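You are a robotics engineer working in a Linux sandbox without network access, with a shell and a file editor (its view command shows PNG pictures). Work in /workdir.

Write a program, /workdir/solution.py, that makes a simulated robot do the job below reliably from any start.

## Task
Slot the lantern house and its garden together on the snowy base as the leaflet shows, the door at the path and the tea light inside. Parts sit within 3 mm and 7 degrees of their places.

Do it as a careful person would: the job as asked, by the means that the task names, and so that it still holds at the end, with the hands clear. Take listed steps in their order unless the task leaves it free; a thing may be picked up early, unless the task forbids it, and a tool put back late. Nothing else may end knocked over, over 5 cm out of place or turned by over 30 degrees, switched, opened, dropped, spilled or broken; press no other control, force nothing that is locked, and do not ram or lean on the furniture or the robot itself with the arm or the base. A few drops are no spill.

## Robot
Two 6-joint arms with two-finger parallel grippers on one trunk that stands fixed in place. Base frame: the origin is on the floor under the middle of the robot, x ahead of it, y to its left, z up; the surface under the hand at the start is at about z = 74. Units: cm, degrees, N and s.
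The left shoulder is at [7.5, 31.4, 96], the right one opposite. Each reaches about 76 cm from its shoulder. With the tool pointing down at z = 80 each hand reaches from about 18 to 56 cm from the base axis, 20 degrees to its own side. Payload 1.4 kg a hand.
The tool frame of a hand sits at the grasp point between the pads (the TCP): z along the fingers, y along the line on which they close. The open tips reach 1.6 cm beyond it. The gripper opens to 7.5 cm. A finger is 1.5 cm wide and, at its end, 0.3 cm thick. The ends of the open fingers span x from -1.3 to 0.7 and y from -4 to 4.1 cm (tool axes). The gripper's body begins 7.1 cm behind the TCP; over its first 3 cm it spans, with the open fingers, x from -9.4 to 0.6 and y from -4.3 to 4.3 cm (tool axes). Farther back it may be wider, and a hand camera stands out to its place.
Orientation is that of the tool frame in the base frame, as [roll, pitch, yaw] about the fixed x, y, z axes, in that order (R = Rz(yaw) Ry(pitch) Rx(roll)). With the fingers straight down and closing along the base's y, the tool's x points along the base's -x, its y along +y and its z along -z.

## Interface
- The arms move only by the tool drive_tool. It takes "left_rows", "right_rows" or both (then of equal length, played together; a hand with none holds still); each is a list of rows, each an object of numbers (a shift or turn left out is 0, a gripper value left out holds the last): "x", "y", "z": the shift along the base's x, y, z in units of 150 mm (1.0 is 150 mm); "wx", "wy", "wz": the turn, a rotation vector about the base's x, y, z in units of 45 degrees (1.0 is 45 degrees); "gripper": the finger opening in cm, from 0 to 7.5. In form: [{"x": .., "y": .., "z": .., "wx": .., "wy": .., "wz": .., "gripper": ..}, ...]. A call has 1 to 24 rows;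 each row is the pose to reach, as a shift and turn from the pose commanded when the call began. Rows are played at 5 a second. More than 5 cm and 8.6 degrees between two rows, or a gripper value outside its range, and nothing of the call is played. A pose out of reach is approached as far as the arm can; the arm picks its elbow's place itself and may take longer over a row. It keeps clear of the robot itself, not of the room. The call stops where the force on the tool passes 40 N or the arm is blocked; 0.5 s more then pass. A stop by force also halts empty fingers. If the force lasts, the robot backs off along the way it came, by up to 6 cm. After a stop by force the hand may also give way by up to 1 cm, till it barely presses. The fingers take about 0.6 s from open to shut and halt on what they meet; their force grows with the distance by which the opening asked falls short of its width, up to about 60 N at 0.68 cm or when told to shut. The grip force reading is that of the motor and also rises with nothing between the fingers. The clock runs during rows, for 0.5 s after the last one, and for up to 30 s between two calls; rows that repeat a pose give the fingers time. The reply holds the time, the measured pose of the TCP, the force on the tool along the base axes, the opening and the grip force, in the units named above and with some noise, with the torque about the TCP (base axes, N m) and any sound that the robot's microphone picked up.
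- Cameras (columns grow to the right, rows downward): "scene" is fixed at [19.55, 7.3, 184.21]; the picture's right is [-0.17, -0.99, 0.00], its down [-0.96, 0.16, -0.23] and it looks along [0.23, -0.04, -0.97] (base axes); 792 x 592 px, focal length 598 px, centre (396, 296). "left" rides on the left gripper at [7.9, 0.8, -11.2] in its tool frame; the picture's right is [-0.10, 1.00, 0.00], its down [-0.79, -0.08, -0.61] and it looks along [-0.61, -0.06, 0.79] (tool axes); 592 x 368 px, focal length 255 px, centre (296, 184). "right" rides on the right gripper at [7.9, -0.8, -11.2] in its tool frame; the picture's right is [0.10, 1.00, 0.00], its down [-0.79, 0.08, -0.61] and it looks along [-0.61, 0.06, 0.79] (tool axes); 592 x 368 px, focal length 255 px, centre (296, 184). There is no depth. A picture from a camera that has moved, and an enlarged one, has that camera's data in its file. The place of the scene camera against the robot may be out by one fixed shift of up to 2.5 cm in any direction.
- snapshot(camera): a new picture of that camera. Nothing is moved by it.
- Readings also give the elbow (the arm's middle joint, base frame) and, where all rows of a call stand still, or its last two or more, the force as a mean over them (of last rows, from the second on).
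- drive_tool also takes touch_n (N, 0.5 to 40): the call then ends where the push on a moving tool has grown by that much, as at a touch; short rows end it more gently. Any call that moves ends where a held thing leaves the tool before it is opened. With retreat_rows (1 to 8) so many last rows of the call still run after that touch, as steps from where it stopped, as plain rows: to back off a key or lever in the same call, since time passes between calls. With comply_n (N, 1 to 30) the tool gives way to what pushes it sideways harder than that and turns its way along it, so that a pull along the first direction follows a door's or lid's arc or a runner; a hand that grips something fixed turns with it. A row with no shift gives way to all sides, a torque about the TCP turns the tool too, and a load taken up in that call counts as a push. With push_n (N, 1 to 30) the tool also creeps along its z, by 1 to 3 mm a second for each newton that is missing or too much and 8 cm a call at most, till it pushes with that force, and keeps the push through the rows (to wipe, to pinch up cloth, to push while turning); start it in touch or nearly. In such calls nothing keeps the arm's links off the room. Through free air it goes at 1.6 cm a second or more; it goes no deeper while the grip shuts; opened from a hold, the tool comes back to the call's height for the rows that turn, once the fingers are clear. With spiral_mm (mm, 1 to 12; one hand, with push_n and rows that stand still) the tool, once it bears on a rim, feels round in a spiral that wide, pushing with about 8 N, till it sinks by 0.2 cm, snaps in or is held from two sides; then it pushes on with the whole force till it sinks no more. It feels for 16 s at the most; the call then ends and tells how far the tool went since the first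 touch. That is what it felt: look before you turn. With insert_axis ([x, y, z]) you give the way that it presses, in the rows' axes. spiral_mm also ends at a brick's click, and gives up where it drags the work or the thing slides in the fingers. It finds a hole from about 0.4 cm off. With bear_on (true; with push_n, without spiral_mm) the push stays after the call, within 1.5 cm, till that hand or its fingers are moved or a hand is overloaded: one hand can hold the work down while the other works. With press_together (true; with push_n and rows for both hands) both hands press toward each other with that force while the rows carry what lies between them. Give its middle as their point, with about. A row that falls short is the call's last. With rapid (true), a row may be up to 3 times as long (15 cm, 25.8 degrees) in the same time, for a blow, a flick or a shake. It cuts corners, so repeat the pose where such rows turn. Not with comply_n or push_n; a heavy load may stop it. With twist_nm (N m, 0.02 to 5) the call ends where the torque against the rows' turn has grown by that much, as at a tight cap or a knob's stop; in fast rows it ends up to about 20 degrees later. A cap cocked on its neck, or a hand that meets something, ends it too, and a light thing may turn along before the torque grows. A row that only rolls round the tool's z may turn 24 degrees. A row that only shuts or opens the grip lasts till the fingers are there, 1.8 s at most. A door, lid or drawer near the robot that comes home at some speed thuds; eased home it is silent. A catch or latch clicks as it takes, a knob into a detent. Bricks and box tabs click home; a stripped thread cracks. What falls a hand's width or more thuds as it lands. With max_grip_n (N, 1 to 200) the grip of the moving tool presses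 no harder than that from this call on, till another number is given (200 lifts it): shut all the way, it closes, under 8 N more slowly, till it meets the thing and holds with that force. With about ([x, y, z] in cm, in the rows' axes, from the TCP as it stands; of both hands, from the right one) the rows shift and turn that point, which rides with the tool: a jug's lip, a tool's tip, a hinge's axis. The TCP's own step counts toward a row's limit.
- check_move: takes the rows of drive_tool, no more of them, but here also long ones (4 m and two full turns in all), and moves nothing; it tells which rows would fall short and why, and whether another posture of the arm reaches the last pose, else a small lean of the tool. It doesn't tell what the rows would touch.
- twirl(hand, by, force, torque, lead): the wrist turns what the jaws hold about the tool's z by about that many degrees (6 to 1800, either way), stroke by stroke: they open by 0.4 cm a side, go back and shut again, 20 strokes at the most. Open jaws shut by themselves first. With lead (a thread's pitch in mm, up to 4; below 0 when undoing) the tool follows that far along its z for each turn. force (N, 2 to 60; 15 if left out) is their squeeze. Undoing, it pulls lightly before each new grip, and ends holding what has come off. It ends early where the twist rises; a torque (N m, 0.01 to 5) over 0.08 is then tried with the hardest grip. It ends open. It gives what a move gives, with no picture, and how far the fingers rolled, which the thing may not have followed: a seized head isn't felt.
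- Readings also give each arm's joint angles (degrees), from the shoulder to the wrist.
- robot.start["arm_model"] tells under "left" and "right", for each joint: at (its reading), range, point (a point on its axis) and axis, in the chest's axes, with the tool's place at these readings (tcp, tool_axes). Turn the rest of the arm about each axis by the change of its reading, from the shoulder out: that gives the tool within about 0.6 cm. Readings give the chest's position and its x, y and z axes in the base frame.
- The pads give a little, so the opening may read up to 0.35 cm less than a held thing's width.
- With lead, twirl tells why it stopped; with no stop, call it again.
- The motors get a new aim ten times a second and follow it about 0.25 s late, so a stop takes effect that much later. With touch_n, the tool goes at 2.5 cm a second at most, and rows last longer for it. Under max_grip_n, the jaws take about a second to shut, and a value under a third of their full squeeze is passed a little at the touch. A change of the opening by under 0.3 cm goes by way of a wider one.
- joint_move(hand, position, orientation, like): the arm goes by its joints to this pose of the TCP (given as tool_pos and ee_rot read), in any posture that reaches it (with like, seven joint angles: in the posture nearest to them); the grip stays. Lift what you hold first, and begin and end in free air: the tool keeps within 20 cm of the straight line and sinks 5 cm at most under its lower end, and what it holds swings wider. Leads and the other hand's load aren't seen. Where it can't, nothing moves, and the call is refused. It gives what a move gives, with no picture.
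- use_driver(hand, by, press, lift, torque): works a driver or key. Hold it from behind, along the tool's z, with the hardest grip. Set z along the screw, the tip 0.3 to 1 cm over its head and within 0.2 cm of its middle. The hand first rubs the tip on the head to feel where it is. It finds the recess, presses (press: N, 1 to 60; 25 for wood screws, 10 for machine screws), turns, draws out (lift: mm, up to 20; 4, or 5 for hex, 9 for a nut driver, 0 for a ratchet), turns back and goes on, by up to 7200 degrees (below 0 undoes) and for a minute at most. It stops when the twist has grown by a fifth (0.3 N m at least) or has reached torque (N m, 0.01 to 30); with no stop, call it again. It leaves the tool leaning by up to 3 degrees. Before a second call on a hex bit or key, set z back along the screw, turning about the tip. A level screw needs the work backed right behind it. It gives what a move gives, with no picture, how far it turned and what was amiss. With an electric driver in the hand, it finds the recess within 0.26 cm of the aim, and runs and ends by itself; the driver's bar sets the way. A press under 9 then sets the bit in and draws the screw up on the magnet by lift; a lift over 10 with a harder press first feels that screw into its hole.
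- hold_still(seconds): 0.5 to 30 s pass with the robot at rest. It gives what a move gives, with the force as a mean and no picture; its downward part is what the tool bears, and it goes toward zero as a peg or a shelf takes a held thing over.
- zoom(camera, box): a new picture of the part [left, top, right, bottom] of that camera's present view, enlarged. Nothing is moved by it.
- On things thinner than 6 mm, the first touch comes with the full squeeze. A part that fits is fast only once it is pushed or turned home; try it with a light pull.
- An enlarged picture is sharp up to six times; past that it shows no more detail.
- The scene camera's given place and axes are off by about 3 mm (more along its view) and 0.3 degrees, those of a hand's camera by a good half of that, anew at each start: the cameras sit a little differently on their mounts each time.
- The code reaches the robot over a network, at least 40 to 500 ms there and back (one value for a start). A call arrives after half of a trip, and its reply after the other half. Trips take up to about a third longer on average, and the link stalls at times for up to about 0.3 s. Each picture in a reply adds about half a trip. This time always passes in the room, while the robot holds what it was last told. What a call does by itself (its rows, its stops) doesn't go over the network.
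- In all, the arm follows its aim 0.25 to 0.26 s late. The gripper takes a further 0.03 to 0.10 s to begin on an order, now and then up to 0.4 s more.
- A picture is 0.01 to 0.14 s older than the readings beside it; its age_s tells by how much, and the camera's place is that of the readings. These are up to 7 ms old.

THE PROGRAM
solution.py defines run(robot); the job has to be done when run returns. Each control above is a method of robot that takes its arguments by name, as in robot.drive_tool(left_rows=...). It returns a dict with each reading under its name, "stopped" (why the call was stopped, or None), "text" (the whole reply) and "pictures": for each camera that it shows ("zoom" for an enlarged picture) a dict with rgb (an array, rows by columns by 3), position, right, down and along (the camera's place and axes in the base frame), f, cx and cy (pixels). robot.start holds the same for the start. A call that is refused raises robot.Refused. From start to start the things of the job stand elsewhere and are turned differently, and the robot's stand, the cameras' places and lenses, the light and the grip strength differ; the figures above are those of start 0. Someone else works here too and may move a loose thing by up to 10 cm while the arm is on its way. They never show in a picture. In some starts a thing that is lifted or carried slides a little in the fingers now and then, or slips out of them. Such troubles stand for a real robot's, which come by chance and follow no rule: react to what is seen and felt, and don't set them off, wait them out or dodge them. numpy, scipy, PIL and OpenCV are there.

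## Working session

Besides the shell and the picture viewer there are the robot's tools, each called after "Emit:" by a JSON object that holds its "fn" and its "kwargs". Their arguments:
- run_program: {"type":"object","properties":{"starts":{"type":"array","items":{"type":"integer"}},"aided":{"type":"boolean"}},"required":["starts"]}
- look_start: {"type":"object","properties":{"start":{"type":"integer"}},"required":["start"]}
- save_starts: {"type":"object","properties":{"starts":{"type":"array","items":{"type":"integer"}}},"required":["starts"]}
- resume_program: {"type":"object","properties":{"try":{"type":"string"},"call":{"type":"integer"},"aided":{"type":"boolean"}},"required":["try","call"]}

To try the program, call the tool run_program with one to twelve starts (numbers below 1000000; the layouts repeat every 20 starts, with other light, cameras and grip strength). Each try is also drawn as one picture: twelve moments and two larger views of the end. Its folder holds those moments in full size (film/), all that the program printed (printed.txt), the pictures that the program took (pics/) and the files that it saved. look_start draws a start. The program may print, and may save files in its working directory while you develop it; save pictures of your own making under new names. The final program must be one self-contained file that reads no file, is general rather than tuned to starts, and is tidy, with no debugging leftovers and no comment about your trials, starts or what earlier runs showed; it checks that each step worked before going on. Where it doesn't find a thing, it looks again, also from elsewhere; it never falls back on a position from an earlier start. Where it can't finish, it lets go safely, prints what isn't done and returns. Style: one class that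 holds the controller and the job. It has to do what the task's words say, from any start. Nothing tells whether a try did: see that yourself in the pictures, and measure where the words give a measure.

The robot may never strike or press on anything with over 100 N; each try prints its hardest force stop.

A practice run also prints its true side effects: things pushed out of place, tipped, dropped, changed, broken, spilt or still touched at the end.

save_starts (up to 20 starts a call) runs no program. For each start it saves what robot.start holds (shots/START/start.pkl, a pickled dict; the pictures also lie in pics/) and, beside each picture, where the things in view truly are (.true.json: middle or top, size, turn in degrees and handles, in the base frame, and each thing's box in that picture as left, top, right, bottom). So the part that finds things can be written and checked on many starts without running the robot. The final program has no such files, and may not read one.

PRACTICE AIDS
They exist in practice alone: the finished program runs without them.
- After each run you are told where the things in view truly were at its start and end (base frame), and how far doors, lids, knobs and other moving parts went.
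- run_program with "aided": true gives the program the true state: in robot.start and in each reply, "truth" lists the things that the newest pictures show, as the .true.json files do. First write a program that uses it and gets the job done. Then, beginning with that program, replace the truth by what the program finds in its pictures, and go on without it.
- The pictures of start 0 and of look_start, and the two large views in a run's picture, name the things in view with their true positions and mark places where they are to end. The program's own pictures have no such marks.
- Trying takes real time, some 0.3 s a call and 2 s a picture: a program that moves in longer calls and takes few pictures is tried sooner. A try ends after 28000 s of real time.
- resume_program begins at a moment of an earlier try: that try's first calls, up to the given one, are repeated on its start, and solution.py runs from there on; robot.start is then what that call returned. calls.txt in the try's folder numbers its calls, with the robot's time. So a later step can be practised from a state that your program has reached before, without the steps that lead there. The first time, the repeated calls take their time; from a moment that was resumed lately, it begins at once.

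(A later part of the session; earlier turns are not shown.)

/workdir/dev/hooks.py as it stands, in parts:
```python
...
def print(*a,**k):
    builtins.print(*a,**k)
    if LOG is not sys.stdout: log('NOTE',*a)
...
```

```bash
cd /workdir && cat src/d_job.py
```

```text
# -------------------------------------------------------------------------------------- the job

GRASP = np.dtype([('pose', float, (4, 4)), ('width', float), ('opening', float), ('cost', float), ('low', bool)])
TILTS = (-10, 0, 10, 20, 30, 40, 47)
ALONG, ACROSS, ALL_ROUND = (0, 180), (90, -90), range(0, 360, 15)
UPRIGHT, FLAT = np.eye(4), turn('x', 90)
FOUND, FITS, MISFITS, SURE_LEAD, TIGHT = 0.65, 0.55, 0.3, 12, 0.6


def grasps(spots, headings, tilts, width, slack, frame=UPRIGHT, low=False):
    """Tool poses in a part's axes, for spots of the fingertips in the frame, each with a cost.
    In a low grasp the fingertips go on down to what lies under them."""
    return [(frame @ hand_pose(x, y, z, heading, tilt) @ shift(z=-FINGERTIP), width, min(width + slack, 7.5), cost, low)
            for x, y, z, cost in spots for heading in headings for tilt in tilts]


def low_grasps(frame, headings, tilts, width, slack, cost=0.0):
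    """With the fingertips' lowest corners just over the frame's origin."""
    return [grasp for heading in headings for tilt in tilts
            for spot in [(0.38 * np.sign(tilt), 0, 0.16 + 0.6 * abs(np.sin(np.radians(tilt))), cost)]
            for grasp in grasps([spot], [0], [tilt], width, slack, frame @ turn('z', heading), True)]


def plate_grasps(z, *offsets):
    return grasps([(0, 0, z, 0)] + [(side * x, 0, z, 0.5 * x) for x in offsets for side in (1, -1)], ALONG, TILTS, PLY, 1.4)


def pointed_grasps():
    """The fingers must pass beside the other half, or else hold the tip alone."""
    beside = [grasps([(side * (0.98 + 1.6 * np.tan(np.radians(tilt))), 0, 5.0, 0)], [heading], [tilt], PLY, 1.4)
              for side, heading in zip((1, -1), ALONG) for tilt in (0, 10)]
    tip = [grasps([(0, 0, 7.0 + 0.25 * np.sin(np.radians(tilt)), 1)], ALONG, [tilt], PLY, 1.4) for tilt in TILTS[1:]]
    return sum(beside + tip, [])


def rim_grasps(frame, points, angles):
    """By the faces of a plate that lies in the frame's x and z and has these points, from several sides."""
    rows = []
    for side, offset in product(frame @ turn('y', np.array(angles)), (-0.3, 0, 0.3)):
        x, _, z = apply(inv(side), points).T
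        across = x.min() + (0.5 + offset) * np.ptp(x)
        rows += grasps([(across, 0, z[abs(x - across) < 0.6].max() - 1.6, 1 + abs(offset))], ALONG, [0], PLY, 1.4, side)
    return rows


def edge_grasps(*spans, slack=1.2):
    """By the edges of a plate that lies. A span is its middle (x, z), its angle from upright, its width and a cost."""
    return [grasp for x, z, angle, width, cost in spans for side in ((1, -1) if x else (1,))
            for frame in [inv(FLAT) @ planar(side * x, -z, -PLY / 2, side * angle)]
            for grasp in low_grasps(frame, ALONG, (-20, 0, 20, 38, 55), width, slack, cost)]


def light_grasps(tilts):
    """The fingertips stay above the ring."""
    return [grasp for tilt in tilts for sin in [np.sin(np.radians(tilt))]
            for grasp in grasps([(0, 0, 0.7 + 0.45 * abs(sin), 0)], [0], [tilt], 3.6, 2.2, shift(0.4 * sin))]


def chimney_grasps(tilts, sink=0.0):
    return [grasp for headings, width, cost in ((ALONG, 2.6, 0), (ACROSS, 2.2, 0.5)) for heading in headings for tilt in tilts
            for x in [sink * np.sign(tilt)]
            for grasp in grasps([(x, 0, 2.3, cost), (x, 0, 3.35, cost + 1)], [0], [tilt], width, 1.8, turn('z', heading))]


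def turned(rows, yaws):
    return [(turn('z', yaw) @ pose, *rest) for yaw in yaws for pose, *rest in rows]


def part(name, model, colours, usual, rescues, rests, rock=3.0, turns=range(0, 360, 30), twin=None):
    """A thing to be fitted, with its usual grasps and more for when it has fallen. It lies in one of the rests,
    turned any way and rocked by about so many degrees. Turned by its twin angle it looks nearly the same;
    its lead tells how sure its turn is."""
    item = thing(name, model)
    more = usual + [(pose, width, opening, cost + 2, low) for pose, width, opening, cost, low in rescues]
    tight = [(pose, width, width + TIGHT, cost + 4, low) for pose, width, opening, cost, low in more if opening > width + TIGHT]
    item.grasps, item.all_grasps = np.rec.array(usual, GRASP), np.rec.array(more + tight, GRASP)
    item.colours, item.rests, item.rock, item.turns, item.twin, item.lead = colours, rests, rock, turns, twin, 0.0
    item.known = item.seen = item.flat = name in RACKS
    item.placings = 0
    item.rack = item.pose = planar(*RACKS[name][:2], 0, RACKS[name][2]) if item.flat else np.eye(4)
    return item


def in_rack(item):
    return item.flat and not item.parent and tilt_of(item.pose) < 20 and norm((item.pose - item.rack)[:3, 3]) < 2


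def unsure(item):
    return item.twin and not item.parent and item.lead < SURE_LEAD


def missing(item):
    return item.share < MISFITS and item.amount > 30


def lose(item):
    """Gives up what is known of the item's place, but for a hint where to look."""
    item.pose, item.parent, item.known, item.lead = world(item), None, False, 0.0


def shun(item, grasp):
    """Makes a grasp that has failed, and those like it, dearer."""
    for rows in (item.grasps, item.all_grasps):
        distance, angle = apart(grasp.pose, rows.pose)
        rows.cost += 3 * np.exp(-(distance / 1.5) ** 2 - (angle / 25) ** 2)


def make_plates():
    """A gable that lies is too wide for the jaws, so one fingertip goes into a slot of it."""
    wall = [RED], plate_grasps(4.6, 1.5), edge_grasps(
        (0, 3.3, 0, 6.6, 0), (1.6, 3.3, 0, 6.6, 0.3), (3.1, 3.8, 0, 5.6, 0.6), (4.3, 3.8, 0, 5.6, 1), (0, 0.22, 90, 4.8, 2))
    kinds = {'door wall': (wall_shape(True), *wall), 'window wall': (wall_shape(False), *wall),
             'gable': (gable_shape(), [BEIGE], plate_grasps(7.0), edge_grasps((0.855, 1.5, 90, 6.62, 0), slack=0.42)),
             'tabbed half': (tabbed_tree_shape(), [GREEN], plate_grasps(5.7),
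                             edge_grasps((0, 1.15, 90, 4.8, 0), (0, 3.4, 90, 3.8, 0.5), (0, 5.6, 90, 2.8, 1), (0, 0.22, 90, 2.4, 2))),
             'pointed half': (pointed_tree_shape(), [GREEN], pointed_grasps(),
                              edge_grasps((0, 0.15, 90, 4.8, 0.5), (0, 2.4, 90, 3.8, 0), (0, 4.6, 90, 2.8, 1))),
             'snowman': (snowman_shape(), [WHITE, RED, BLACK],
                         plate_grasps(4.3) + grasps([(0, 0, 5.45, 3)], ACROSS, TILTS, 1.2, 1.4),
                         edge_grasps((0, 2.05, 90, 3.0, 0), (0, 3.2, 0, 6.4, 1), (0, 4.15, 90, 2.1, 1))),
             'fence': (fence_shape(), [TAN], plate_grasps(2.2, 1.2) + grasps([(0, 0, 2.2, 3)], ACROSS, TILTS, 6.68, 1.4),
                       edge_grasps((0, 2.2, 90, 6.68, 0), (1.8, 1.95, 0, 3.9, 0.5), (0, 0.22, 90, 4.4, 2)))}
    return [part(name, model, colours, usual, edges + rim_grasps(UPRIGHT, model.skin, ALL_ROUND[::2]), [FLAT, UPRIGHT], 6)
            for name in RACKS for key, (model, colours, usual, edges) in kinds.items() if name.endswith(key)]


def make_parts():
    crest = [(-0.3, 0, 5.4, 0), (-1.7, 0, 5.4, 0.5), (-3.2, 0, 5.4, 1.5), (3.7, 0, 5.4, 3)]
    crest = (grasps(crest, ALONG, TILTS, PLY, 1.8) + grasps([(-1.6, 0, 5.6, 3)], ACROSS, TILTS, 5.1, 1.6)
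             + grasps([(3.73, 0, 5.6, 4)], ACROSS, TILTS, 1.34, 1.4))
    eave = shift(0, 3.65, 1.15) @ turn('x', 45)
    slopes = turned(rim_grasps(eave, apply(eave, np.mgrid[-4.7:4.8:0.47, :1, -1.45:1.5:0.58].reshape(3, -1).T), range(90, 271, 30)), ALONG)
    slants = chimney_grasps((-105, -90, -75, -60, -50, -44, 52, 62, 75, 90, 105, 120), 0.5)
    return make_plates() + [
        part('base', base_shape(), [WHITE], low_grasps(shift(y=RING_Y), ALL_ROUND, TILTS[1:], 4.3, 2.0), [], [UPRIGHT], rock=0),
        part('roof', roof_shape(), [BROWN], crest, slopes, [UPRIGHT], 4, twin=180),
        part('chimney', chimney_shape(), [RED], chimney_grasps(TILTS) + slants,
             chimney_grasps((-140, 140, 180)) + chimney_grasps((-40, 40, 47, 52), -0.5),
             [UPRIGHT, turn('x', 88.5), turn('y', 88.5)], twin=90),
        part('tea light', light_shape(), [WHITE], turned(light_grasps((-35, -20, *TILTS, 60, 72)), ALL_ROUND),
             turned(light_grasps((-120, -60, 100, 135, 170)), ALL_ROUND), [UPRIGHT], 10, [0])]


def step(name, seat, turns, entry, supports=(), on='base', press=0.3, tolerance=0.42):
    """A part's seat, the turns that leave it the same, and the height over it at which the joint begins.
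    The hand aims that much past the seat to press it home; it is in place if seen within the tolerance."""
    seats = (seat[..., None, :, :] @ turn('z', np.array(turns))).reshape(-1, 4, 4)
    return Record(name=name, seats=seats, entry=entry, supports=supports, on=on, press=press, tolerance=tolerance)


def slot(name):
    return shift(*SLOTS[name][:2], -1)


WALLS, GABLES = ('door wall', 'window wall'), ('first gable', 'second gable')
ROOF_SEAT = shift(0, RING_Y, 9.2 - ROOF_INSIDE)
STEPS = [step('tea light', shift(y=RING_Y), ALL_ROUND, 0.5),
         step('door wall', slot('door wall'), ALONG, 1.0),
         step('window wall', slot('window wall'), ALONG, 1.0),
         step('first gable', shift(-3.6, RING_Y), ACROSS, 5.6, WALLS),
         step('second gable', shift(3.6, RING_Y), ACROSS, 5.6, WALLS),
         step('roof', ROOF_SEAT, [0], 1.5, GABLES, press=-0.1, tolerance=0.16),
         step('chimney', shift(CHIMNEY_X, 0, ROOF_RIDGE - 1.03), ALONG, 1.85, on='roof', press=0.1),
         step('first tabbed half', slot('left'), ALONG, 1.0),
         step('second tabbed half', slot('right'), ALONG, 1.0),
         step('first pointed half', raised(slot('left'), 1), ACROSS, 6.8, ['first tabbed half']),
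         step('second pointed half', raised(slot('right'), 1), ACROSS, 6.8, ['second tabbed half']),
         step('snowman', slot('snowman'), [0], 1.0),
         step('fence', slot('fence'), ALONG, 1.0)]
STEP_OF = {each.name: each for each in STEPS}
```

```bash
cd /workdir && cat dev/det.py && cat dev/hooks.py | head -220
```

```text
"""offline detect over the surveys of saved runs: run[:call] ..."""
import sys,re,glob,time,json; sys.path.insert(0,'/workdir')
from dev.raw2 import *
def surveys(run):
    L=open('/workdir/runs/%s/log.txt'%run).read().split('\n'); out=[]
    for i,l in enumerate(L):
        if 'SURVEY' in l:
            fs=[]
            for k in L[i+1:]:
                if 'STEP' in k or 'NOTE' in k or 'SURVEY' in k: break
                mm=re.search(r'c(\d+) +look',k)
                if mm:
                    f='runs/%s/l%03d.pk'%(run,int(mm[1]))
                    if read_look('/workdir/'+f)[3] is None: fs.append(f)
            out.append((L[i-1][10:70],fs))
    return out
def zoomer(f):
    """saved zooms taken from the same place, else an enlargement of the wide view"""
    run=f.split('/')[1]; Z=[]
    def close_up(arm,view,points):
        if not Z:
            wide=None
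            for p in sorted(glob.glob('/workdir/runs/%s/pics/*_%s.json'%(run,arm.hand))+glob.glob('/workdir/runs/%s/pics/*_zoom.json'%run)):
                d=json.load(open(p))
                if 'zoom' in p and norm(camera_pose(d)[:3,3]-(arm.read@arm.mount)[:3,3])<0.1: Z.append((p,d))
            Z.append(None)
        box=zoom_box(view,points); c=(np.array(box[:2])+box[2:])/2; best=None
        for z in Z[:-1]:
            p,d=z; k=d['f']/view.f; lo=view.centre-np.array([d['cx'],d['cy']])/k; im=cv2.imread(p[:-4]+'png'); hi=lo+np.array(im.shape[1::-1])/k
            miss=norm((lo+hi)/2-c)/(box[3]-box[1])+abs(np.log((hi-lo)[0]/(box[2]-box[0])))*0.3
            if miss<0.3 and (best is None or miss<best[0]): best=(miss,dict(d,rgb=im[...,::-1]))
        if best: return make_view(best[1],arm.camera)
        k=592/(box[2]-box[0]); im=cv2.resize(view.rgb[box[1]:box[3],box[0]:box[2]],None,fx=k,fy=k,interpolation=cv2.INTER_CUBIC); S.log('   (fake zoom)')
        return make_view(dict(rgb=im,f=view.f*k,cx=(view.centre[0]-box[0])*k,cy=(view.centre[1]-box[1])*k),arm.camera)
    return close_up
def replay(fs,names,most=4,then=None):
    G=[]; names=list(names)
    for f in fs[:most]:
        b,arm,loose,points,views=loadl(f)
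        for n in names: b.parts[n].known=False; b.parts[n].parent=None
        keep=S.LOG; S.LOG=open('/dev/null','w'); b.picture=lambda a:views[0]; v=S._look(b,arm,[i for i in loose if i.name not in names],None); S.LOG=keep
        if v is None: continue
        G.append(frozen(v,[e for e in b.things() if not among(e,b.landmarks())])); b.glances=G; b.close_up=zoomer(f)
        for n in list(names):
            b.detect(arm,b.parts[n])
            if b.parts[n].known:
                print('   FOUND',f[9:],n,len(G),versus(b.parts[n]),flush=True); names.remove(n)
                if then: then(b,b.parts[n],f)
        if not names: return
    print('   NOT FOUND',names)
if __name__=='__main__':
  for run in sys.argv[1:]:
    for i,(why,fs) in enumerate(surveys(run)):
        m=re.search(r'the (.*) slipped',why)
        if os.environ.get("ONLY") and not(m and m[1] in os.environ["ONLY"]): continue
        if not fs or not(m or i==0 and os.environ.get('FIRST')): continue
        print(run,fs[0][-7:],why,flush=True)
        def then(b,it,f): pickle.dump((pack(b),b.reply,it.name,S.versus(it)),open('/workdir/dev/fallen/%s_%s.pk'%(run,fs[0][-6:-3]),'wb'))
        replay(fs,[m[1]] if m else ['base','roof','chimney','tea light'],4 if m else 6,then if m else None)

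# ---- dev hooks
import time, pickle, json, os, traceback
np.set_printoptions(precision=2,suppress=True,linewidth=220)
TRUTH={}
class Tap:
    def __init__(s,r): s.r=r; s.start=r.start; s.Refused=r.Refused; s.n=0; s.pics=0; s.note(r.start)
    def note(s,rep):
        if rep.get('truth'):
            seen={}
            for t in rep['truth']: seen.setdefault(t['name'],[]).append(t)
            TRUTH.update(seen)
        if 'clock' in rep: s.clock=rep['clock']
    def __getattr__(s,k):
        f=getattr(s.r,k)
        def g(**kw):
            rep=f(**kw); s.n+=1; s.pics+=k in('snapshot','zoom'); s.note(rep)
            if k=='drive_tool':
                extra=[l for l in rep['text'].split('\n') if l.strip() and not l.startswith(('left_','right_','chest','clock')) and 'joints allow' not in l]
                if extra: log('   !',' | '.join(extra).replace('; the commanded pose is now the measured one','')[:150])
            return rep
        return g
LOG=open('log.txt','w'); T0=time.time(); TAP=None
import builtins
def log(*a): builtins.print('%4.0f c%d'%(time.time()-T0,TAP.n if TAP else 0),*a,file=LOG,flush=True)
def overlay(view,things,wanted,k=1,spacing=5):
    s=edge_samples(view,things,wanted,spacing)
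    im=cv2.resize(np.clip(view.rgb,0,255).astype(np.uint8),None,fx=k,fy=k,interpolation=cv2.INTER_CUBIC)
    if len(s.owner):
        off,mer=edge_peaks(view,s,4); good=((mer>0.25)&(abs(off)<1+np.hypot(.7,.012*view.f/s.depth)[:,None])).any(1)
        for p,g in zip(s.pixels,good): cv2.circle(im,tuple(int(v) for v in np.round((p*k-0.5)*16)),14,(0,255,0) if g else (255,0,255),-1,cv2.LINE_AA,4)
    return im
def dump(b,views,tag,extra=()):
    th=b.things()+[e for e in extra if not e.known]; want=[t for t in th if t is not b.trunk and 'hand' not in t.name]
    im=np.hstack([overlay(v,th,want,1.5) for v in views])
    cv2.imwrite('o%03d_%s.jpg'%(TAP.n,tag.replace(' ','_')),im[...,::-1],[1,88])
def state(b,views,tag):
    d={k:v for k,v in vars(b).items() if k not in('robot','reply')}; d['reply']={k:v for k,v in b.reply.items() if k not in('pictures',)}
    vs=[Record(camera=v.camera,f=v.f,centre=v.centre,rgb=v.rgb.astype(np.uint8)) for v in views]
    import gzip; pickle.dump((d,vs,dict(TRUTH)),gzip.open('s%03d_%s.pk'%(TAP.n,tag.replace(' ','_')),'wb',1))
def pack(b):
    nm=lambda p:None if p is None else p.name
    return dict(placed=getattr(b,'base_placed',None),errors=b.errors.copy(),doubt=b.doubt.copy(),leaflet=(b.leaflet.pose,b.leaflet.share,b.leaflet.amount),
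        arms=[dict(skew=a.skew,command=a.command,read=a.read,mount=a.mount,cam=a.camera.pose,load=nm(a.load),origin=getattr(a,'origin',None),width=a.width,parked=a.parked) for a in b.arms],
        parts={n:dict(pose=i.pose,parent=nm(i.parent),known=i.known,seen=getattr(i,'seen',i.known or i.flat),lead=i.lead,share=i.share,amount=i.amount) for n,i in b.parts.items()})
def unpack(st,robot,reply):
    b=Builder.__new__(Builder)
    fake=Record(start=dict(reply,pictures={h:dict(position=[0,0,0],right=[1,0,0],down=[0,1,0],along=[0,0,1]) for h in SIDE}))
    Builder.__init__(b,fake); b.robot=robot; b.errors,b.doubt=st['errors'],st['doubt']; b.leaflet.pose,b.leaflet.share,b.leaflet.amount=st['leaflet']
    frames={**b.frames,**{a.tool.name:a.tool for a in b.arms},None:None}
    for a,d in zip(b.arms,st['arms']):
        a.command,a.read,a.mount,a.camera.pose,a.load,a.width,a.parked=d['command'],d['read'],d['mount'],d['cam'],frames[d['load']],d['width'],d['parked']
    for n,d in st['parts'].items():
        i=b.parts[n]; i.pose,i.parent,i.known,i.lead,i.share,i.amount=d['pose'],frames[d['parent']],d['known'],d['lead'],d['share'],d['amount']
        i.seen=d.get('seen',i.known or i.flat)
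    b.base_placed=st['placed'] if st.get('placed') is not None else b.parts['tea light'].parent is not None
    for a,d in zip(b.arms,st['arms']): a.origin=d.get('origin'); a.skew=d.get('skew',np.eye(4))
    b.update_arms(); return b
def read_look(f):
    import gzip
    pre,reply,read,vs,tr,board=pickle.load(gzip.open(f)); d,hand,loose,points=pickle.loads(pre)
    if 'trunk' in d: d=pack(Record(**d))
    return d,hand,loose,points,reply,read,vs,tr,board
def resume(robot,f):
    global TAP,B
    d,hand,loose,points,reply,read,vs,tr,board=read_look('/workdir/runs/'+f)
    TRUTH.update(tr); BOARD.update(board); TAP=Tap(robot); TAP.n=int(f[-6:-3])-len(vs); B=unpack(d,TAP,reply)
    arm=[a for a in B.arms if a.hand==hand][0]; B.look(arm,[B.parts[n] for n in loose],points); return B,arm
def shot(arm,tag,zoom=None):
    p=TAP.snapshot(camera=arm.hand)['pictures'][arm.hand]
    if zoom is not None: p=TAP.zoom(camera=arm.hand,box=zoom)['pictures']['zoom']
    cv2.imwrite('x%03d_%s.png'%(TAP.n,tag),np.asarray(p['rgb'])[...,::-1])
KEY={'base':'snowy base','tea light':'battery tea light','roof':'folded roof','fence':'picket fence','gable':'gable wall','tabbed half':'tabbed tree half','pointed half':'pointed tree half','leaflet':'lantern house leaflet'}
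BOARD={}
def truth_frame(robot):
    tr=robot.start.get('truth')
    if not tr: return
    g=lambda n:[t for t in tr if n in t['name']]
    if g('door') and len(g('gable'))==2:
        d=np.array(g('door')[0]['centre'][:2]); m=np.mean([t['centre'][:2] for t in g('gable')],0); v=d-m; yaw=np.degrees(np.arctan2(v[1],v[0])-np.arctan2(40.6,-3))
        BOARD['pose']=planar(*(d+m)/2,74.9,yaw)@shift(10.5,-1.2); return
    if not g('board'): return
    b=g('board')[0]; yaw=b['yaw']+90
    if g('door') and len(g('gable'))==2:
        v=np.array(g('door')[0]['centre'][:2])-np.mean([t['centre'][:2] for t in g('gable')],0); yaw=np.degrees(np.arctan2(v[1],v[0])-np.arctan2(40.6,-3))
    BOARD['pose']=planar(*b['centre'][:2],74.9,yaw)
def versus(item):
    if not BOARD: return ''
    n=item.name.replace('first ','').replace('second ',''); L=TRUTH.get(KEY.get(n,n),[])
    if not L: return 'no truth'
    c=middle(item); P=apply(inv(BOARD['pose']),[t['centre'] for t in L]); i=norm(P-c,axis=1).argmin(); t=L[i]
    return 'err %s yaw %.1f/%.1f tilt %.1f/%s'%(c-P[i],yaw_of(world(item)),wrap(t['yaw']-yaw_of(BOARD['pose'])),tilt_of(world(item)),t['tilt'])
def patch(name,after):
    f=getattr(Builder,name)
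    def g(self,*a,**k):
        t=time.time(); r=f(self,*a,**k); after(self,r,time.time()-t,*a,**k); return r
    setattr(Builder,name,g)
_look=Builder.look; VIEWS=[]
patch('picture',lambda s,r,t,*a:VIEWS.__setitem__(slice(None),[r])); patch('close_up',lambda s,r,t,*a:VIEWS.append(r))
def look(self,arm,loose,points=None):
    t=time.time(); p=arm.tool.pose.copy(); before=[world(i) for i in loose]
    if SAVE: pre=pickle.dumps((pack(self),arm.hand,[i.name for i in loose],points))
    r=_look(self,arm,loose,points)
    log('  look',arm.hand,r is not None,to_vector(inv(p)@arm.tool.pose),'board %.2f/%d'%(self.board.share,self.board.amount))
    for i,w in zip(loose,before):
        if i.amount>5: log('      ',i.name,'%.2f/%d'%(i.share,i.amount),to_vector(inv(w)@world(i)),versus(i))
    if SAVE:
        import gzip; pickle.dump((pre,{k:v for k,v in self.reply.items() if k!='pictures'},arm.read,[dict(f=v.f,cx=v.centre[0],cy=v.centre[1],rgb=cv2.imencode('.png',v.rgb.astype(np.uint8),[16,1])[1]) for v in VIEWS],dict(TRUTH),BOARD),gzip.open('l%03d.pk'%TAP.n,'wb',1))
    return r
Builder.look=look
_rec=recognise
def recognise(views,clues,things,item,poses,rise,rock):
    t=time.time()
    r=_rec(views,clues,things,item,poses,rise,rock); log('  recognise',item.name,len(views),middle(item),'%.2f/%d sure %.2f'%(item.share,item.amount,r),versus(item),'%.1fs'%(time.time()-t)); return r
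_tw=compare_twin
def compare_twin(view,things,item):
    _tw(view,things,item); log('  twin',item.name,'lead %.0f %.2f/%d'%(item.lead,item.share,item.amount),versus(item))
patch('fit_camera',lambda s,r,t,arm:log('camera',arm.hand,to_vector(arm.camera.pose@inv(arm.mount)),np.array([f.share for f in arm.fingers])))
SAVE=True
import builtins
def print(*a,**k):
    builtins.print(*a,**k)
    if LOG is not sys.stdout: log('NOTE',*a)
import sys
def before(name,first):
    f=getattr(Builder,name)
    def g(self,*a,**k): first(self,*a,**k); return f(self,*a,**k)
    setattr(Builder,name,g)
gv=lambda g:to_vector(g.pose@shift(z=FINGERTIP)@FINGERS_DOWN)
before('deliver',lambda s,item,w:log('STEP',item.name,w.step.on if w.step else 'HANDOVER',w.arm.hand,'%.1f'%w.cost,gv(w.grasp),'w %.1f'%w.grasp.width,*(() if w.step and w.step.on!='board' else (to_vector(w.goal),)),*(() if w.step else (gv(w.take),))))
before('carry_base',lambda s,w:log('STEP base',w.arm.hand,to_vector(w.path[0]),to_vector(w.path[-1])))
before('settle',lambda s,arm,goal:log('  hover',to_vector(inv(goal)@arm.tool.pose)))
before('survey',lambda s,*a:log('SURVEY',*a))
patch('feel_to',lambda s,r,t,arm,goal,*a:log('  feel left %.2f'%r,'F',s.reply[arm.hand+'_force']))
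patch('set_fingers',lambda s,r,t,arm,o,*a:o==0 and log('  closed gap %.2f'%arm.gap))
patch('plan_route',lambda s,r,t,st:(t>5 or r.cost>=NO_WAY) and log('  route',st.name,'%.1f'%r.cost,'%.0fs'%t))
def _rv(s,r,t,st):
    it=s.parts[st.name]; d=to_vector(inv(world(s.frames[st.on])@st.seats)@world(it))
    log('  released',st.name,d[norm(d,axis=1).argmin()],'%.2f/%d'%(it.share,it.amount),'SITS' if it.parent else 'not seated')
patch('review',_rv)
def _init(s,r,t,robot):
    global B; B=s
patch('__init__',_init)
_run=run
def run(robot):
    global TAP
    truth_frame(robot); TAP=Tap(robot)
    try: _run(TAP)
    except Exception: log(traceback.format_exc()); print('EXC')
    final(B)
def go_on(b,outlooks=0):
    b.get_ready=lambda:None
    if not outlooks:
        sv=b.survey
        def once(*a): b.survey=sv
        b.survey=once
    try: b.build()
    except InterruptedError as e: print('Stopping',e)
    b.finish(); print('undone',[e.name for e in b.undone()]); final(b)
def final(b):
    B0=TRUTH.get('snowy base')
    if not B0: return
    P=planar(*B0[0]['centre'][:2],B0[0]['centre'][2]+0.9,B0[0]['yaw'])
    for st in STEPS:
        it=b.parts[st.name]; n=st.name.replace('first ','').replace('second ',''); L=TRUTH.get(KEY.get(n,n),[])
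        seat=(ROOF_SEAT if st.on=='roof' else np.eye(4))@st.seats[0]; c=apply(seat,[(it.shape.low+it.shape.high)/2])[0]
        if not L: continue
        Q=apply(inv(P),[t['centre'] for t in L])-c; i=norm(Q,axis=1).argmin()
        log('FINAL',st.name,Q[i],'yaw %.0f tilt %s'%(wrap(L[i]['yaw']-B0[0]['yaw']-yaw_of(seat)),L[i]['tilt']))
```

```bash
cd /workdir && cat src/b_models.py
```

```text
# ----------------------------------------------------------------------------- models of things

# The world's origin is the middle of the board's top, with y along its length, to the robot's left.
BOARD_OVER_FLOOR, TABLE_Z, BOARD_HALF, BASE_HEIGHT, PLY = 74.9, -0.9, (14.95, 30.95), 2.2, 0.3
TABLE, SAFE_GROUND = np.array([(-21, -55), (45, 48)]), np.array([(-15, -46), (15, 31)])
OAK, TEAL, GRID, WHITE = (207, 180, 142), (50, 97, 97), (85, 130, 128), (235, 229, 220)
SLOT, STONE, CREAM, WOOD = (70, 55, 40), (175, 165, 150), (232, 216, 170), (205, 168, 120)
RED, GREEN, BEIGE, BROWN = (155, 56, 48), (66, 115, 72), (205, 190, 153), (130, 90, 70)
TAN, BLACK, FLAME = (160, 119, 76), (50, 50, 50), (240, 160, 50)


def solid(points, colour, rim=None, decal=False):
    """A convex piece; the faces that don't look along y have the rim's colour."""
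    points = np.asarray(points, float)
    hull = ConvexHull(points)
    _, first, face = np.unique(hull.equations.round(4) + 0.0, axis=0, return_index=True, return_inverse=True)
    planes, face = hull.equations[first], face.ravel()
    edges = [np.delete(hull.simplices[i], k) for i, row in enumerate(hull.neighbors)
             for k, j in enumerate(row) if i < j and face[i] != face[j]]
    colours = np.where(abs(planes[:, 1:2]) > 0.99, colour, rim or colour)
    return Record(points=points[hull.vertices], planes=planes, edges=points[np.array(edges)],
                  colours=colours, decal=decal, triangles=points[hull.simplices], face=face)


def prism(outline, axis, low, high, colour, rim=None, decal=False):
    points = [np.insert(np.asarray(outline, float), axis, level, axis=1) for level in (low, high)]
    return solid(np.vstack(points), colour, rim, decal)


def rectangle(left, right, low, high):
    return [(left, low), (right, low), (right, high), (left, high)]


def ellipse(x, y, rx, ry, count=16):
    angles = (np.arange(count) + 0.5) * 2 * np.pi / count
    grow = 2 / (1 + np.cos(np.pi / count))
    return np.c_[x + grow * rx * np.cos(angles), y + grow * ry * np.sin(angles)]


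def mirrored(outline):
    return [(-x, z) for x, z in outline]


def symmetric(outline):
    return list(outline) + mirrored(outline)


def ply(outline, colour, rim=WOOD):
    return prism(outline, 1, -PLY / 2, PLY / 2, colour, rim)


def ply_pair(outline, colour):
    return [ply(outline, colour), ply(mirrored(outline), colour)]


def tab(half, colour, rim=WOOD):
    return ply(symmetric([(half - 0.2, 0), (half, 0.25), (half, 1)]), colour, rim)


def printed(outline, colour):
    """A mark on both faces of a plate."""
    return prism(outline, 1, -PLY / 2 - 0.005, PLY / 2 + 0.005, colour, decal=True)


def paint(outline, colour):
    return prism(outline, 2, -0.01, 0.003, colour, decal=True)


def surface_dots(solids, count=300):
    """Points strewn evenly over the outside, with their normals and colours, and the area that each stands for."""
    corners, normals, colours = map(np.vstack, zip(*[(s.triangles, s.planes[s.face, :3], s.colours[s.face]) for s in solids]))
    areas = np.cumsum(norm(np.cross(corners[:, 1] - corners[:, 0], corners[:, 2] - corners[:, 0]), axis=1) / 2)
    chosen = np.searchsorted(areas, (np.arange(count) + 0.5) * areas[-1] / count)
    points = np.einsum('nk,nkj->nj', RANDOM.dirichlet([1, 1, 1], count), corners[chosen]) + 0.002 * normals[chosen]
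    bare = np.all([(np.c_[points, np.ones(count)] @ s.planes.T).max(1) > 0 for s in solids], 0)
    palette, tones = np.unique(colours[chosen[bare]], axis=0, return_inverse=True)
    return Record(points=points[bare], normals=normals[chosen[bare]], palette=palette, tones=tones.ravel(),
                  area=areas[-1] / count)


def shape(solids, spacing=0.6):
    """Pieces put together, with points along their edges for clearance checks."""
    edges = np.vstack([s.edges for s in solids])
    bodies = [s for s in solids if not s.decal]
    skin = np.vstack([np.linspace(a, b, int(norm(b - a) / spacing) + 2) for s in bodies for a, b in s.edges])
    skin = skin[np.unique(np.floor(skin / (spacing / 2)), axis=0, return_index=True)[1]]

    def padded(arrays):
        return np.array([np.resize(each, (max(map(len, arrays)), each.shape[1])) for each in arrays], float)

    corners = np.vstack([s.points for s in solids])
    low, high = corners.min(0), corners.max(0)
    return Record(edges=edges, skin=skin, corners=corners[ConvexHull(corners).vertices],
                  low=low, high=high, centre=(low + high) / 2, size=high - low, dots=surface_dots(solids),
                  points=padded([s.points for s in solids]), planes=padded([s.planes for s in solids]),
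                  colours=padded([s.colours for s in solids]), body=np.vstack([s.planes for s in bodies]),
                  starts=np.cumsum([len(s.planes) for s in bodies[:-1]], dtype=int))


def wall_shape(door):
    if door:
        marks = [np.vstack([ellipse(0, 4, 0.87, 0.87), rectangle(-0.87, 0.87, 1.13, 4)])]
        marks += [rectangle(x - 0.845, x + 0.845, 3.43, 5.37) for x in (-2.1, 2.1)]
    else:
        marks = [rectangle(x - 0.845, x + 0.845, 3, 4.94) for x in (-1.9, 0, 1.9)]
    return shape([tab(2.4, RED), ply(rectangle(-4.8, 4.8, 1, 3.75), RED),
                  ply(symmetric([(3.42, 3.75), (3.42, 6.2), (3.22, 6.6)]), RED)]
                 + ply_pair([(3.78, 3.75), (4.8, 3.75), (4.8, 6.6), (3.98, 6.6), (3.78, 6.2)], RED)
                 + [printed(mark, WHITE) for mark in marks])


def gable_shape():
    return shape([ply(symmetric([(4, 2.8), (4, 5.2), (0, 9.2)]), BEIGE),
                  ply(symmetric([(2.42, 0), (2.62, 0.4), (2.62, 2.8)]), BEIGE)]
                 + ply_pair([(3.18, 0), (4, 0), (4, 2.8), (2.98, 2.8), (2.98, 0.4)], BEIGE)
                 + [printed(rectangle(-0.82, 0.82, 2, 3.9), RED)])


def tabbed_tree_shape():
    return shape([tab(1.2, GREEN), ply(symmetric([(2.4, 1), (2.4, 1.3), (1.4, 3.4)]), GREEN),
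                  ply(symmetric([(1.9, 3.4), (1.5, 4.35)]), GREEN)]
                 + ply_pair([(0.18, 4.35), (1.5, 4.35), (0.97, 5.6), (0.18, 5.6)], GREEN)
                 + ply_pair([(0.18, 5.6), (1.4, 5.6), (0.67, 7.8), (0.38, 7.8), (0.18, 7.4)], GREEN))


def pointed_tree_shape():
    return shape(ply_pair([(0.38, 0), (2.4, 0), (2.4, 0.3), (1.4, 2.4), (0.18, 2.4), (0.18, 0.4)], GREEN)
                 + ply_pair([(0.18, 2.4), (1.9, 2.4), (1.48, 3.4), (0.18, 3.4)], GREEN)
                 + [ply(symmetric([(1.48, 3.4), (0.97, 4.6)]), GREEN), ply(symmetric([(1.4, 4.6), (0.67, 6.8)]), GREEN),
                    ply(symmetric([(0.67, 6.8), (0, 8.2)]), WHITE)])


def fence_shape():
    picket = np.array(symmetric([(0.34, 1), (0.34, 3.45), (0, 3.9)]))
    return shape([tab(2.2, TAN), ply(rectangle(-3.34, 3.34, 1, 1.35), TAN), ply(rectangle(-3.34, 3.34, 2.6, 3), TAN)]
                 + [ply(picket + (x, 0), TAN) for x in np.linspace(-3, 3, 6)])


def snowman_shape():
    return shape([tab(0.9, WHITE), ply(ellipse(0, 2.05, 1.5, 1.5, 20), WHITE), ply(ellipse(0, 4.15, 1.05, 1.05), WHITE),
                  ply(rectangle(-0.95, 0.95, 5, 5.25), BLACK), ply(rectangle(-0.6, 0.6, 5.25, 6.4), BLACK),
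                  printed(symmetric([(0.75, 3.15), (0.7, 3.52)]), RED)])


def light_shape():
    flame = [(x, y, z) for x, y in ellipse(0, 0, 0.36, 0.36, 8) for z in (2.3, 2.65)] + [(0, 0, 3.45), (0, 0, 1.6)]
    return shape([prism(ellipse(0, 0, 1.8, 1.8, 24), 2, 0, 1.6, WHITE), solid(flame, FLAME)])


ROOF_INSIDE, ROOF_RIDGE, CHIMNEY_X = 4.59, 5.01, 2.0


def roof_shape():
    """Its origin lies on the table when it stands on its eaves; x runs along the ridge."""
    solids = []
    for s in (1, -1):
        def snow(corners, s=s):
            points = [(np.clip(x, -4.7, 4.7), s * y, ROOF_RIDGE - y + rise) for x, y in corners for rise in (-0.01, 0.005)]
            return solid(points, WHITE, decal=True)

        solids.append(prism([(0, ROOF_INSIDE), (0, ROOF_RIDGE), (s * 4.8, 0.21), (s * 4.59, 0)], 0, -4.7, 4.7, BROWN))
        solids.append(snow(rectangle(-4.7, 4.7, 0, 1.54)))
        solids += [snow(np.array(symmetric([(0.68, 1.54), (0.12, 2.27)])) + (x, 0)) for x in np.linspace(-4.7, 4.7, 7)]
        solids += [prism([(0, ROOF_INSIDE), (s * 2.18, 2.42), (s * 1.7, 1.94), (0, 3.64)], 0, x - 0.12, x + 0.12, WHITE)
                   for x in (-4.12, 4.12)]
    for x, radius in [(x, 0.51) for x in np.linspace(-3.64, 0.44, 5)] + [(3.73, 0.67)]:
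        top = [(x + radius * np.cos(a), 6.78 - radius + radius * np.sin(a)) for a in np.linspace(0, np.pi, 6)]
        solids.append(ply([(x - radius, 4.8), (x + radius, 4.8)] + top, WHITE, WHITE))
    return shape(solids)


def chimney_shape():
    legs = [prism([(s * 1.05, 0), (s * 1.2, 0), (s * 1.2, 3.7), (0, 3.7), (0, 1.05)], 0, -1, 1, RED) for s in (1, -1)]
    return shape(legs + [prism(rectangle(-1.1, 1.1, -1.3, 1.3), 2, 3.7, 4, WHITE)])


RING_Y = 2.5
SLOTS = {'door wall': (0, -0.3, 4.88), 'window wall': (0, 5.3, 4.88), 'left': (-8.3, 3.5, 2.48),
         'right': (8.3, -1.2, 2.48), 'snowman': (3, -5.6, 1.88), 'fence': (-5.2, -5.8, 4.48)}


def base_shape():
    """Its origin lies in the middle of its top; the path leads toward -y."""
    outer, inner = ellipse(0, RING_Y, 2.15, 2.15, 20), ellipse(0, RING_Y, 1.88, 1.88, 20)
    stones = [(0, -1.7), (-0.4, -3.1), (0.1, -4.5), (-0.3, -5.9), (0.1, -7.2)]
    return shape([prism(rectangle(-11, 11, -8, 8), 2, -BASE_HEIGHT, 0, WHITE)]
                 + [paint(rectangle(x - size / 2, x + size / 2, y - 0.32, y + 0.32), SLOT) for x, y, size in SLOTS.values()]
                 + [paint(ellipse(x, y, 0.64, 0.47, 10), STONE) for x, y in stones]
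                 + [prism([outer[i - 1], outer[i], inner[i], inner[i - 1]], 2, 0, 0.5, CREAM) for i in range(20)], 1.0)


# Where each flat part stands on the board (x, y, yaw), and the length of its rack.
RACKS = {'door wall': (-12, 21.5, -90, 4.8), 'window wall': (-6.5, 21.5, -90, 4.8),
         'first gable': (-9, -16.5, 0, 4.0), 'second gable': (-9, -21.7, 0, 4.0),
         'first tabbed half': (-1, 17.5, -90, 2.4), 'second tabbed half': (-1, 26, -90, 2.4),
         'first pointed half': (-2.5, -27.2, 0, 4.4), 'second pointed half': (-11, -27.2, 0, 4.4),
         'snowman': (5, 17, -90, 1.8), 'fence': (5, 25.5, -90, 4.4)}
RACK_POINTS = np.vstack([apply(planar(x, y, 0, yaw), [(u, v, 0) for u, v in rectangle(-size / 2, size / 2, -0.7, 0.7)])
                         for x, y, yaw, size in RACKS.values()])


def board_shape():
    x, y = BOARD_HALF
    solids = [prism(rectangle(-x, x, -y, y), 2, low, high, colour)
              for low, high, colour in ((-0.1, 0, TEAL), (TABLE_Z, -0.1, TAN))]
    solids += [paint(rectangle(x - 0.05, x + 0.05, -30, 30), GRID) for x in range(-10, 11, 5)]
    solids += [paint(rectangle(-14, 14, y - 0.05, y + 0.05), GRID) for y in range(-25, 26, 5)]
    for x, y, yaw, length in RACKS.values():
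        for s in (1, -1):
            outline = [(u, s * v, 0) for u, v in rectangle(-length / 2, length / 2, 0.2, 0.68)]
            solids.append(prism(apply(planar(x, y, 0, yaw), outline)[:, :2], 2, 0, 0.8, WOOD))
    return shape(solids, 5.0)


def leaflet_shape():
    """Its origin lies in the middle of its foot; it leans toward +x."""
    return shape([prism([(0, 0.2), (18.9, 26.5), (19.2, 26.3), (0.3, 0)], 1, -21, 21, WHITE)], 3.0)


def finger_shape(side):
    """In the tool's axes, with the pad's tip at y = 0."""
    levels = [(1.6, -0.58, 0, 0.24), (1.45, -0.73, 0.02, 0.31), (-1.05, -3.17, 0.13, 0.76), (-4.0, -5.38, 0.23, 2.0),
              (-6.3, -9.0, 0.3, 2.4)]
    rings = [[(x, side * y, z) for x in (0.6, back) for y in (inner, outer)] for z, back, inner, outer in levels]
    return shape([solid(a + b, BLACK) for a, b in zip(rings, rings[1:])])


def hand_shape():
    """The gripper's body, the wrist, and the camera on its bracket, in the tool's axes."""
    return shape([prism(rectangle(-9.5, 0.7, -4.4, 4.4), 2, -10.1, -6.6, BLACK),
                  prism(ellipse(-4.4, 0, 3.2, 3.2, 8), 2, -16, -10.1, BLACK),
                  prism(ellipse(-4.4, 0, 4.6, 4.6, 8), 2, -24, -16, BLACK),
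                  prism(rectangle(-1.5, 9, -1.5, 1.5), 2, -15.5, -12.8, BLACK),
                  prism(rectangle(6.2, 11.2, -2.5, 2.5), 2, -14, -10, BLACK)], 1.5)


def trunk_shape():
    """The robot's cross-beam and shoulders."""
    return shape([prism(rectangle(-5, 16.5, -46, 46), 2, 70, 87, BLACK)]
                 + [prism(ellipse(SHOULDER_X, s * SHOULDER_Y, 8, 8, 8), 2, 88, 104, BLACK) for s in (1, -1)], 4.0)


def inside(points, area, margin=0.0):
    return ((points[..., :2] > area[0] + margin) & (points[..., :2] < area[1] - margin)).all(-1)


def ground(points):
    return np.where((abs(points[..., :2]) < BOARD_HALF).all(-1), 0, TABLE_Z)


def distance_to(model, points, limit=3.0):
    """The least distance of each set of points from a shape; above the limit it is only a lower bound."""
    distance = np.maximum(model.low - points, points - model.high).max(-1)
    near = distance < limit
    if near.any():
        beyond = model.body.astype(np.float32) @ np.c_[points[near], np.ones(near.sum())].T.astype(np.float32)
        distance[near] = np.maximum(distance[near], np.min([piece.max(0) for piece in np.split(beyond, model.starts)], 0))
    return distance.min(-1)


def clearance(model, poses, other, other_pose):
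    """The gap between a shape at each of the poses and another shape, up to 3 cm."""
    relative, gap = inv(other_pose) @ poses, np.full(len(poses), 3.0)
    corners = apply(relative, model.corners)
    near = np.flatnonzero(np.maximum(other.low - corners.max(1), corners.min(1) - other.high).max(1) < 3)
    for some in np.array_split(near, len(near) // 50 + 1) if len(near) else ():
        gap[some] = np.minimum(distance_to(other, apply(relative[some], model.skin)),
                               distance_to(model, apply(inv(relative[some]), other.skin)))
    return np.minimum(gap, 3.0)
```

```bash
cd /workdir && for s in 80 81 74; do echo == $s; grep -n "recognise tea" runs/026_start$s/log.txt | head -14 | cut -c1-190; done; cat dev/raw2.py | head -60
```

```text
== 80
13:  62 c19   recognise tea light 2 [15.48 25.18  1.82] 0.65/118 sure 0.63 err [-0.52 -0.12  0.42] yaw -1.9/-38.0 tilt 27.3/29 0.2s
14:  63 c20   recognise tea light 2 [41.89 29.17  1.  ] 0.16/86 sure 0.25 err [25.89  3.87 -0.4 ] yaw -11.6/-38.0 tilt 3.6/29 0.6s
15:  65 c21   recognise tea light 2 [6.59 1.12 4.59] 0.27/101 sure 0.12 err [ -9.41 -24.18   3.19] yaw 15.9/-38.0 tilt 7.6/29 0.6s
22:  83 c27   recognise tea light 2 [ 39.36 -47.91   0.72] 0.16/63 sure 0.12 err [ 23.36 -73.21  -0.68] yaw 19.7/-38.0 tilt 4.3/29 0.2s
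23:  85 c28   recognise tea light 2 [ 46.   -46.71   0.78] 0.10/100 sure 0.07 err [ 30.   -72.01  -0.62] yaw -11.3/-38.0 tilt 17.8/29 0.2s
24:  86 c29   recognise tea light 2 [15.87 51.05  1.13] 0.21/69 sure 0.35 err [-0.13 25.75 -0.27] yaw -4.7/-38.0 tilt 22.7/29 0.4s
29:  98 c33   recognise tea light 2 [15.78 25.17  1.69] 0.63/146 sure 0.60 err [-0.22 -0.13  0.29] yaw -8.5/-38.0 tilt 27.6/29 0.4s
30: 100 c34   recognise tea light 2 [ 22.62 -26.93   0.8 ] 0.40/31 sure 0.00 err [  6.62 -52.23  -0.6 ] yaw 11.2/-38.0 tilt 22.6/29 0.2s
31: 101 c35   recognise tea light 2 [ 6.07 17.01  1.87] 0.19/79 sure -0.01 err [-9.93 -8.29  0.47] yaw 1.3/-38.0 tilt 14.6/29 0.2s
36: 113 c39   recognise tea light 2 [15.57 24.52  1.84] 0.66/108 sure 0.60 err [-0.43 -0.78  0.44] yaw -11.1/-38.0 tilt 27.4/29 0.2s
37: 115 c40   recognise tea light 2 [20.25 49.1   0.73] 0.09/77 sure -0.02 err [ 4.25 23.8  -0.67] yaw 7.0/-38.0 tilt 2.4/29 0.1s
38: 117 c41   recognise tea light 2 [ 21.55 -27.19   0.58] 0.15/92 sure 0.06 err [  5.55 -52.49  -0.82] yaw 12.3/-38.0 tilt 11.6/29 0.4s
42: 129 c45   recognise tea light 2 [ 6.46 16.29  1.56] 0.12/95 sure -0.09 err [-9.54 -9.01  0.16] yaw -1.1/-38.0 tilt 18.9/29 0.4s
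43: 134 c45   recognise tea light 4 [ 6.57 16.4   1.3 ] 0.31/111 sure 0.03 err [-9.43 -8.9  -0.1 ] yaw 155.5/-38.0 tilt 131.9/29 2.1s
== 81
12:  48 c18   recognise tea light 2 [ 0.75 -3.78  4.39] 0.35/78 sure 0.21 err [-15.29 -30.54   2.99] yaw -14.4/117.8 tilt 5.0/26 0.3s
13:  50 c19   recognise tea light 2 [ 6.19 16.66  1.55] 0.12/36 sure -0.00 err [ -9.84 -10.1    0.15] yaw 12.4/117.8 tilt 19.9/26 0.2s
14:  52 c20   recognise tea light 2 [ 1.39 -4.38  3.66] 0.43/61 sure 0.34 err [-14.65 -31.14   2.26] yaw -12.3/117.8 tilt 3.8/26 0.3s
21:  78 c27   recognise tea light 2 [ 27.52 -18.55   0.6 ] 0.22/60 sure 0.22 err [ 11.49 -45.31  -0.8 ] yaw -1.9/117.8 tilt 17.2/26 0.2s
22:  80 c28   recognise tea light 2 [13.16 49.8   1.22] 0.10/82 sure 0.13 err [-2.88 23.04 -0.18] yaw -7.5/117.8 tilt 11.5/26 0.2s
23:  81 c29   recognise tea light 2 [9.08 4.76 3.63] 0.25/47 sure 0.08 err [ -6.95 -22.     2.23] yaw -6.0/117.8 tilt 20.7/26 0.3s
28:  93 c33   recognise tea light 2 [16.   26.67  1.54] 0.51/141 sure 0.44 err [-0.04 -0.09  0.14] yaw -9.3/117.8 tilt 25.0/26 0.2s
29:  95 c34   recognise tea light 2 [ 28.05 -20.88   0.87] 0.26/59 sure 0.33 err [ 12.02 -47.64  -0.53] yaw 8.3/117.8 tilt 31.8/26 0.2s
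30:  97 c35   recognise tea light 2 [ 5.81 17.    1.64] 0.24/95 sure 0.04 err [-10.22  -9.76   0.24] yaw -4.4/117.8 tilt 21.8/26 0.4s
35: 110 c39   recognise tea light 2 [15.45 25.58  2.  ] 0.56/129 sure 0.51 err [-0.58 -1.18  0.6 ] yaw -15.5/117.8 tilt 24.9/26 0.9s
36: 113 c40   recognise tea light 2 [19.89 50.19  1.02] 0.40/110 sure 0.44 err [ 3.86 23.43 -0.38] yaw 1.2/117.8 tilt 25.3/26 0.5s
37: 115 c41   recognise tea light 2 [ 5.72 17.16  1.13] 0.28/91 sure 0.01 err [-10.32  -9.6   -0.27] yaw -5.0/117.8 tilt 27.2/26 0.6s
42: 126 c45   recognise tea light 2 [15.73 26.68  1.71] 0.55/256 sure 0.50 err [-0.31 -0.08  0.31] yaw -4.5/117.8 tilt 25.2/26 0.4s
43: 132 c45   recognise tea light 4 [15.97 26.69  1.48] 0.59/286 sure 0.57 err [-0.07 -0.07  0.08] yaw -80.6/117.8 tilt 25.0/26 2.5s
== 74
13:  70 c19   recognise tea light 2 [44.15 40.61  0.73] 0.17/81 sure 0.25 err [27.65 15.91 -0.57] yaw -14.3/-100.0 tilt 10.7/20 0.2s
14:  72 c20   recognise tea light 2 [ 2.81 -0.15  3.83] 0.39/93 sure 0.32 err [-13.69 -24.85   2.53] yaw 9.5/-100.0 tilt 3.6/20 0.2s
15:  74 c21   recognise tea light 2 [-11.41 -20.57   2.11] 0.21/40 sure -0.00 err [-27.91 -45.27   0.81] yaw 23.0/-100.0 tilt 32.5/20 0.2s
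21: 101 c27   recognise tea light 2 [ 42.97 -42.28   0.79] 0.13/87 sure 0.04 err [ 26.47 -66.98  -0.51] yaw 8.9/-100.0 tilt 8.8/20 0.2s
22: 102 c28   recognise tea light 2 [14.51 49.4   0.67] 0.11/81 sure -0.03 err [-1.99 24.7  -0.63] yaw -2.0/-100.0 tilt 11.4/20 0.2s
23: 104 c29   recognise tea light 2 [21.41 49.6   0.74] 0.01/64 sure -0.08 err [ 4.91 24.9  -0.56] yaw -4.9/-100.0 tilt 5.1/20 0.1s
29: 124 c35   recognise tea light 2 [16.19 24.66  1.73] 0.55/112 sure 0.52 err [-0.31 -0.04  0.43] yaw 2.7/-100.0 tilt 19.1/20 0.2s
30: 126 c36   recognise tea light 2 [26.75 23.78  0.83] 0.12/99 sure 0.10 err [10.25 -0.92 -0.47] yaw -17.1/-100.0 tilt 10.7/20 0.2s
31: 128 c37   recognise tea light 2 [35.57 23.15  0.75] 0.18/92 sure 0.24 err [19.07 -1.55 -0.55] yaw 14.5/-100.0 tilt 15.5/20 0.2s
35: 140 c41   recognise tea light 2 [16.12 23.99  1.78] 0.56/115 sure 0.49 err [-0.38 -0.71  0.48] yaw -12.3/-100.0 tilt 19.0/20 0.2s
36: 142 c42   recognise tea light 2 [21.09 50.1   1.38] 0.26/107 sure 0.28 err [ 4.59 25.4   0.08] yaw 6.8/-100.0 tilt 25.5/20 0.4s
37: 144 c43   recognise tea light 2 [27.85 22.8   0.54] 0.39/66 sure 0.36 err [11.35 -1.9  -0.76] yaw -6.5/-100.0 tilt 15.4/20 0.7s
40: 157 c47   recognise tea light 2 [27.54 23.29  1.01] 0.26/97 sure 0.26 err [11.04 -1.41 -0.29] yaw 2.0/-100.0 tilt 10.6/20 0.2s
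41: 161 c47   recognise tea light 4 [27.61 22.85  0.84] 0.30/101 sure 0.33 err [11.11 -1.85 -0.46] yaw 98.3/-100.0 tilt 98.8/20 1.7s
import sys,glob,re; sys.path.insert(0,'/workdir')
from dev.off import *
def near(a):
    run,c=a.split(':'); return min(glob.glob('/workdir/runs/%s/l*.pk'%run),key=lambda f:abs(int(re.findall(r'l(\d+)\.pk',f)[0])-int(c)-0.1)).replace('/workdir/','')
if __name__=='__main__':
  ims=[]
  for a in sys.argv[2:]:
    k=0 if a.endswith('w') else -1; f=near(a.rstrip('w')); b,arm,loose,points,views=loadl(f); im=cv2.resize(views[k].rgb.astype(np.uint8),(592,368),interpolation=cv2.INTER_CUBIC)
    cv2.putText(im,f[9:],(4,14),0,0.5,(255,255,0),1); ims.append(im)
  c=int(sys.argv[1]); ims+=[ims[0]*0]*(-len(ims)%c)
  cv2.imwrite('/tmp/m.png',np.vstack([np.hstack(ims[i:i+c]) for i in range(0,len(ims),c)])[...,::-1])
```

```bash
cd /workdir && ls runs/026_start80/pics | head -40 | tr '\n' ' '; python3 - <<'E'
import cv2,glob,json,numpy as np
def zs(run,lo,hi):
    return [p for p in sorted(glob.glob(f'runs/{run}/pics/*_zoom.png')) if lo<=int(p.split('/')[-1][:3])<=hi]
print(zs('026_start80',0,30))
E
```

```text
000_left.json 000_left.png 000_right.json 000_right.png 000_scene.json 000_scene.png 006_left.json 006_left.png 007_zoom.json 007_zoom.png 010_right.json 010_right.png 011_zoom.json 011_zoom.png 015_left.json 015_left.png 016_zoom.json 016_zoom.png 018_zoom.json 018_zoom.png 019_zoom.json 019_zoom.png 020_zoom.json 020_zoom.png 022_zoom.json 022_zoom.png 023_zoom.json 023_zoom.png 024_zoom.json 024_zoom.png 025_zoom.json 025_zoom.png 029_right.json 029_right.png 030_zoom.json 030_zoom.png 032_zoom.json 032_zoom.png 033_zoom.json 033_zoom.png ['runs/026_start80/pics/007_zoom.png', 'runs/026_start80/pics/011_zoom.png', 'runs/026_start80/pics/016_zoom.png',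 'runs/026_start80/pics/018_zoom.png', 'runs/026_start80/pics/019_zoom.png', 'runs/026_start80/pics/020_zoom.png', 'runs/026_start80/pics/022_zoom.png', 'runs/026_start80/pics/023_zoom.png', 'runs/026_start80/pics/024_zoom.png', 'runs/026_start80/pics/025_zoom.png', 'runs/026_start80/pics/030_zoom.png']
```

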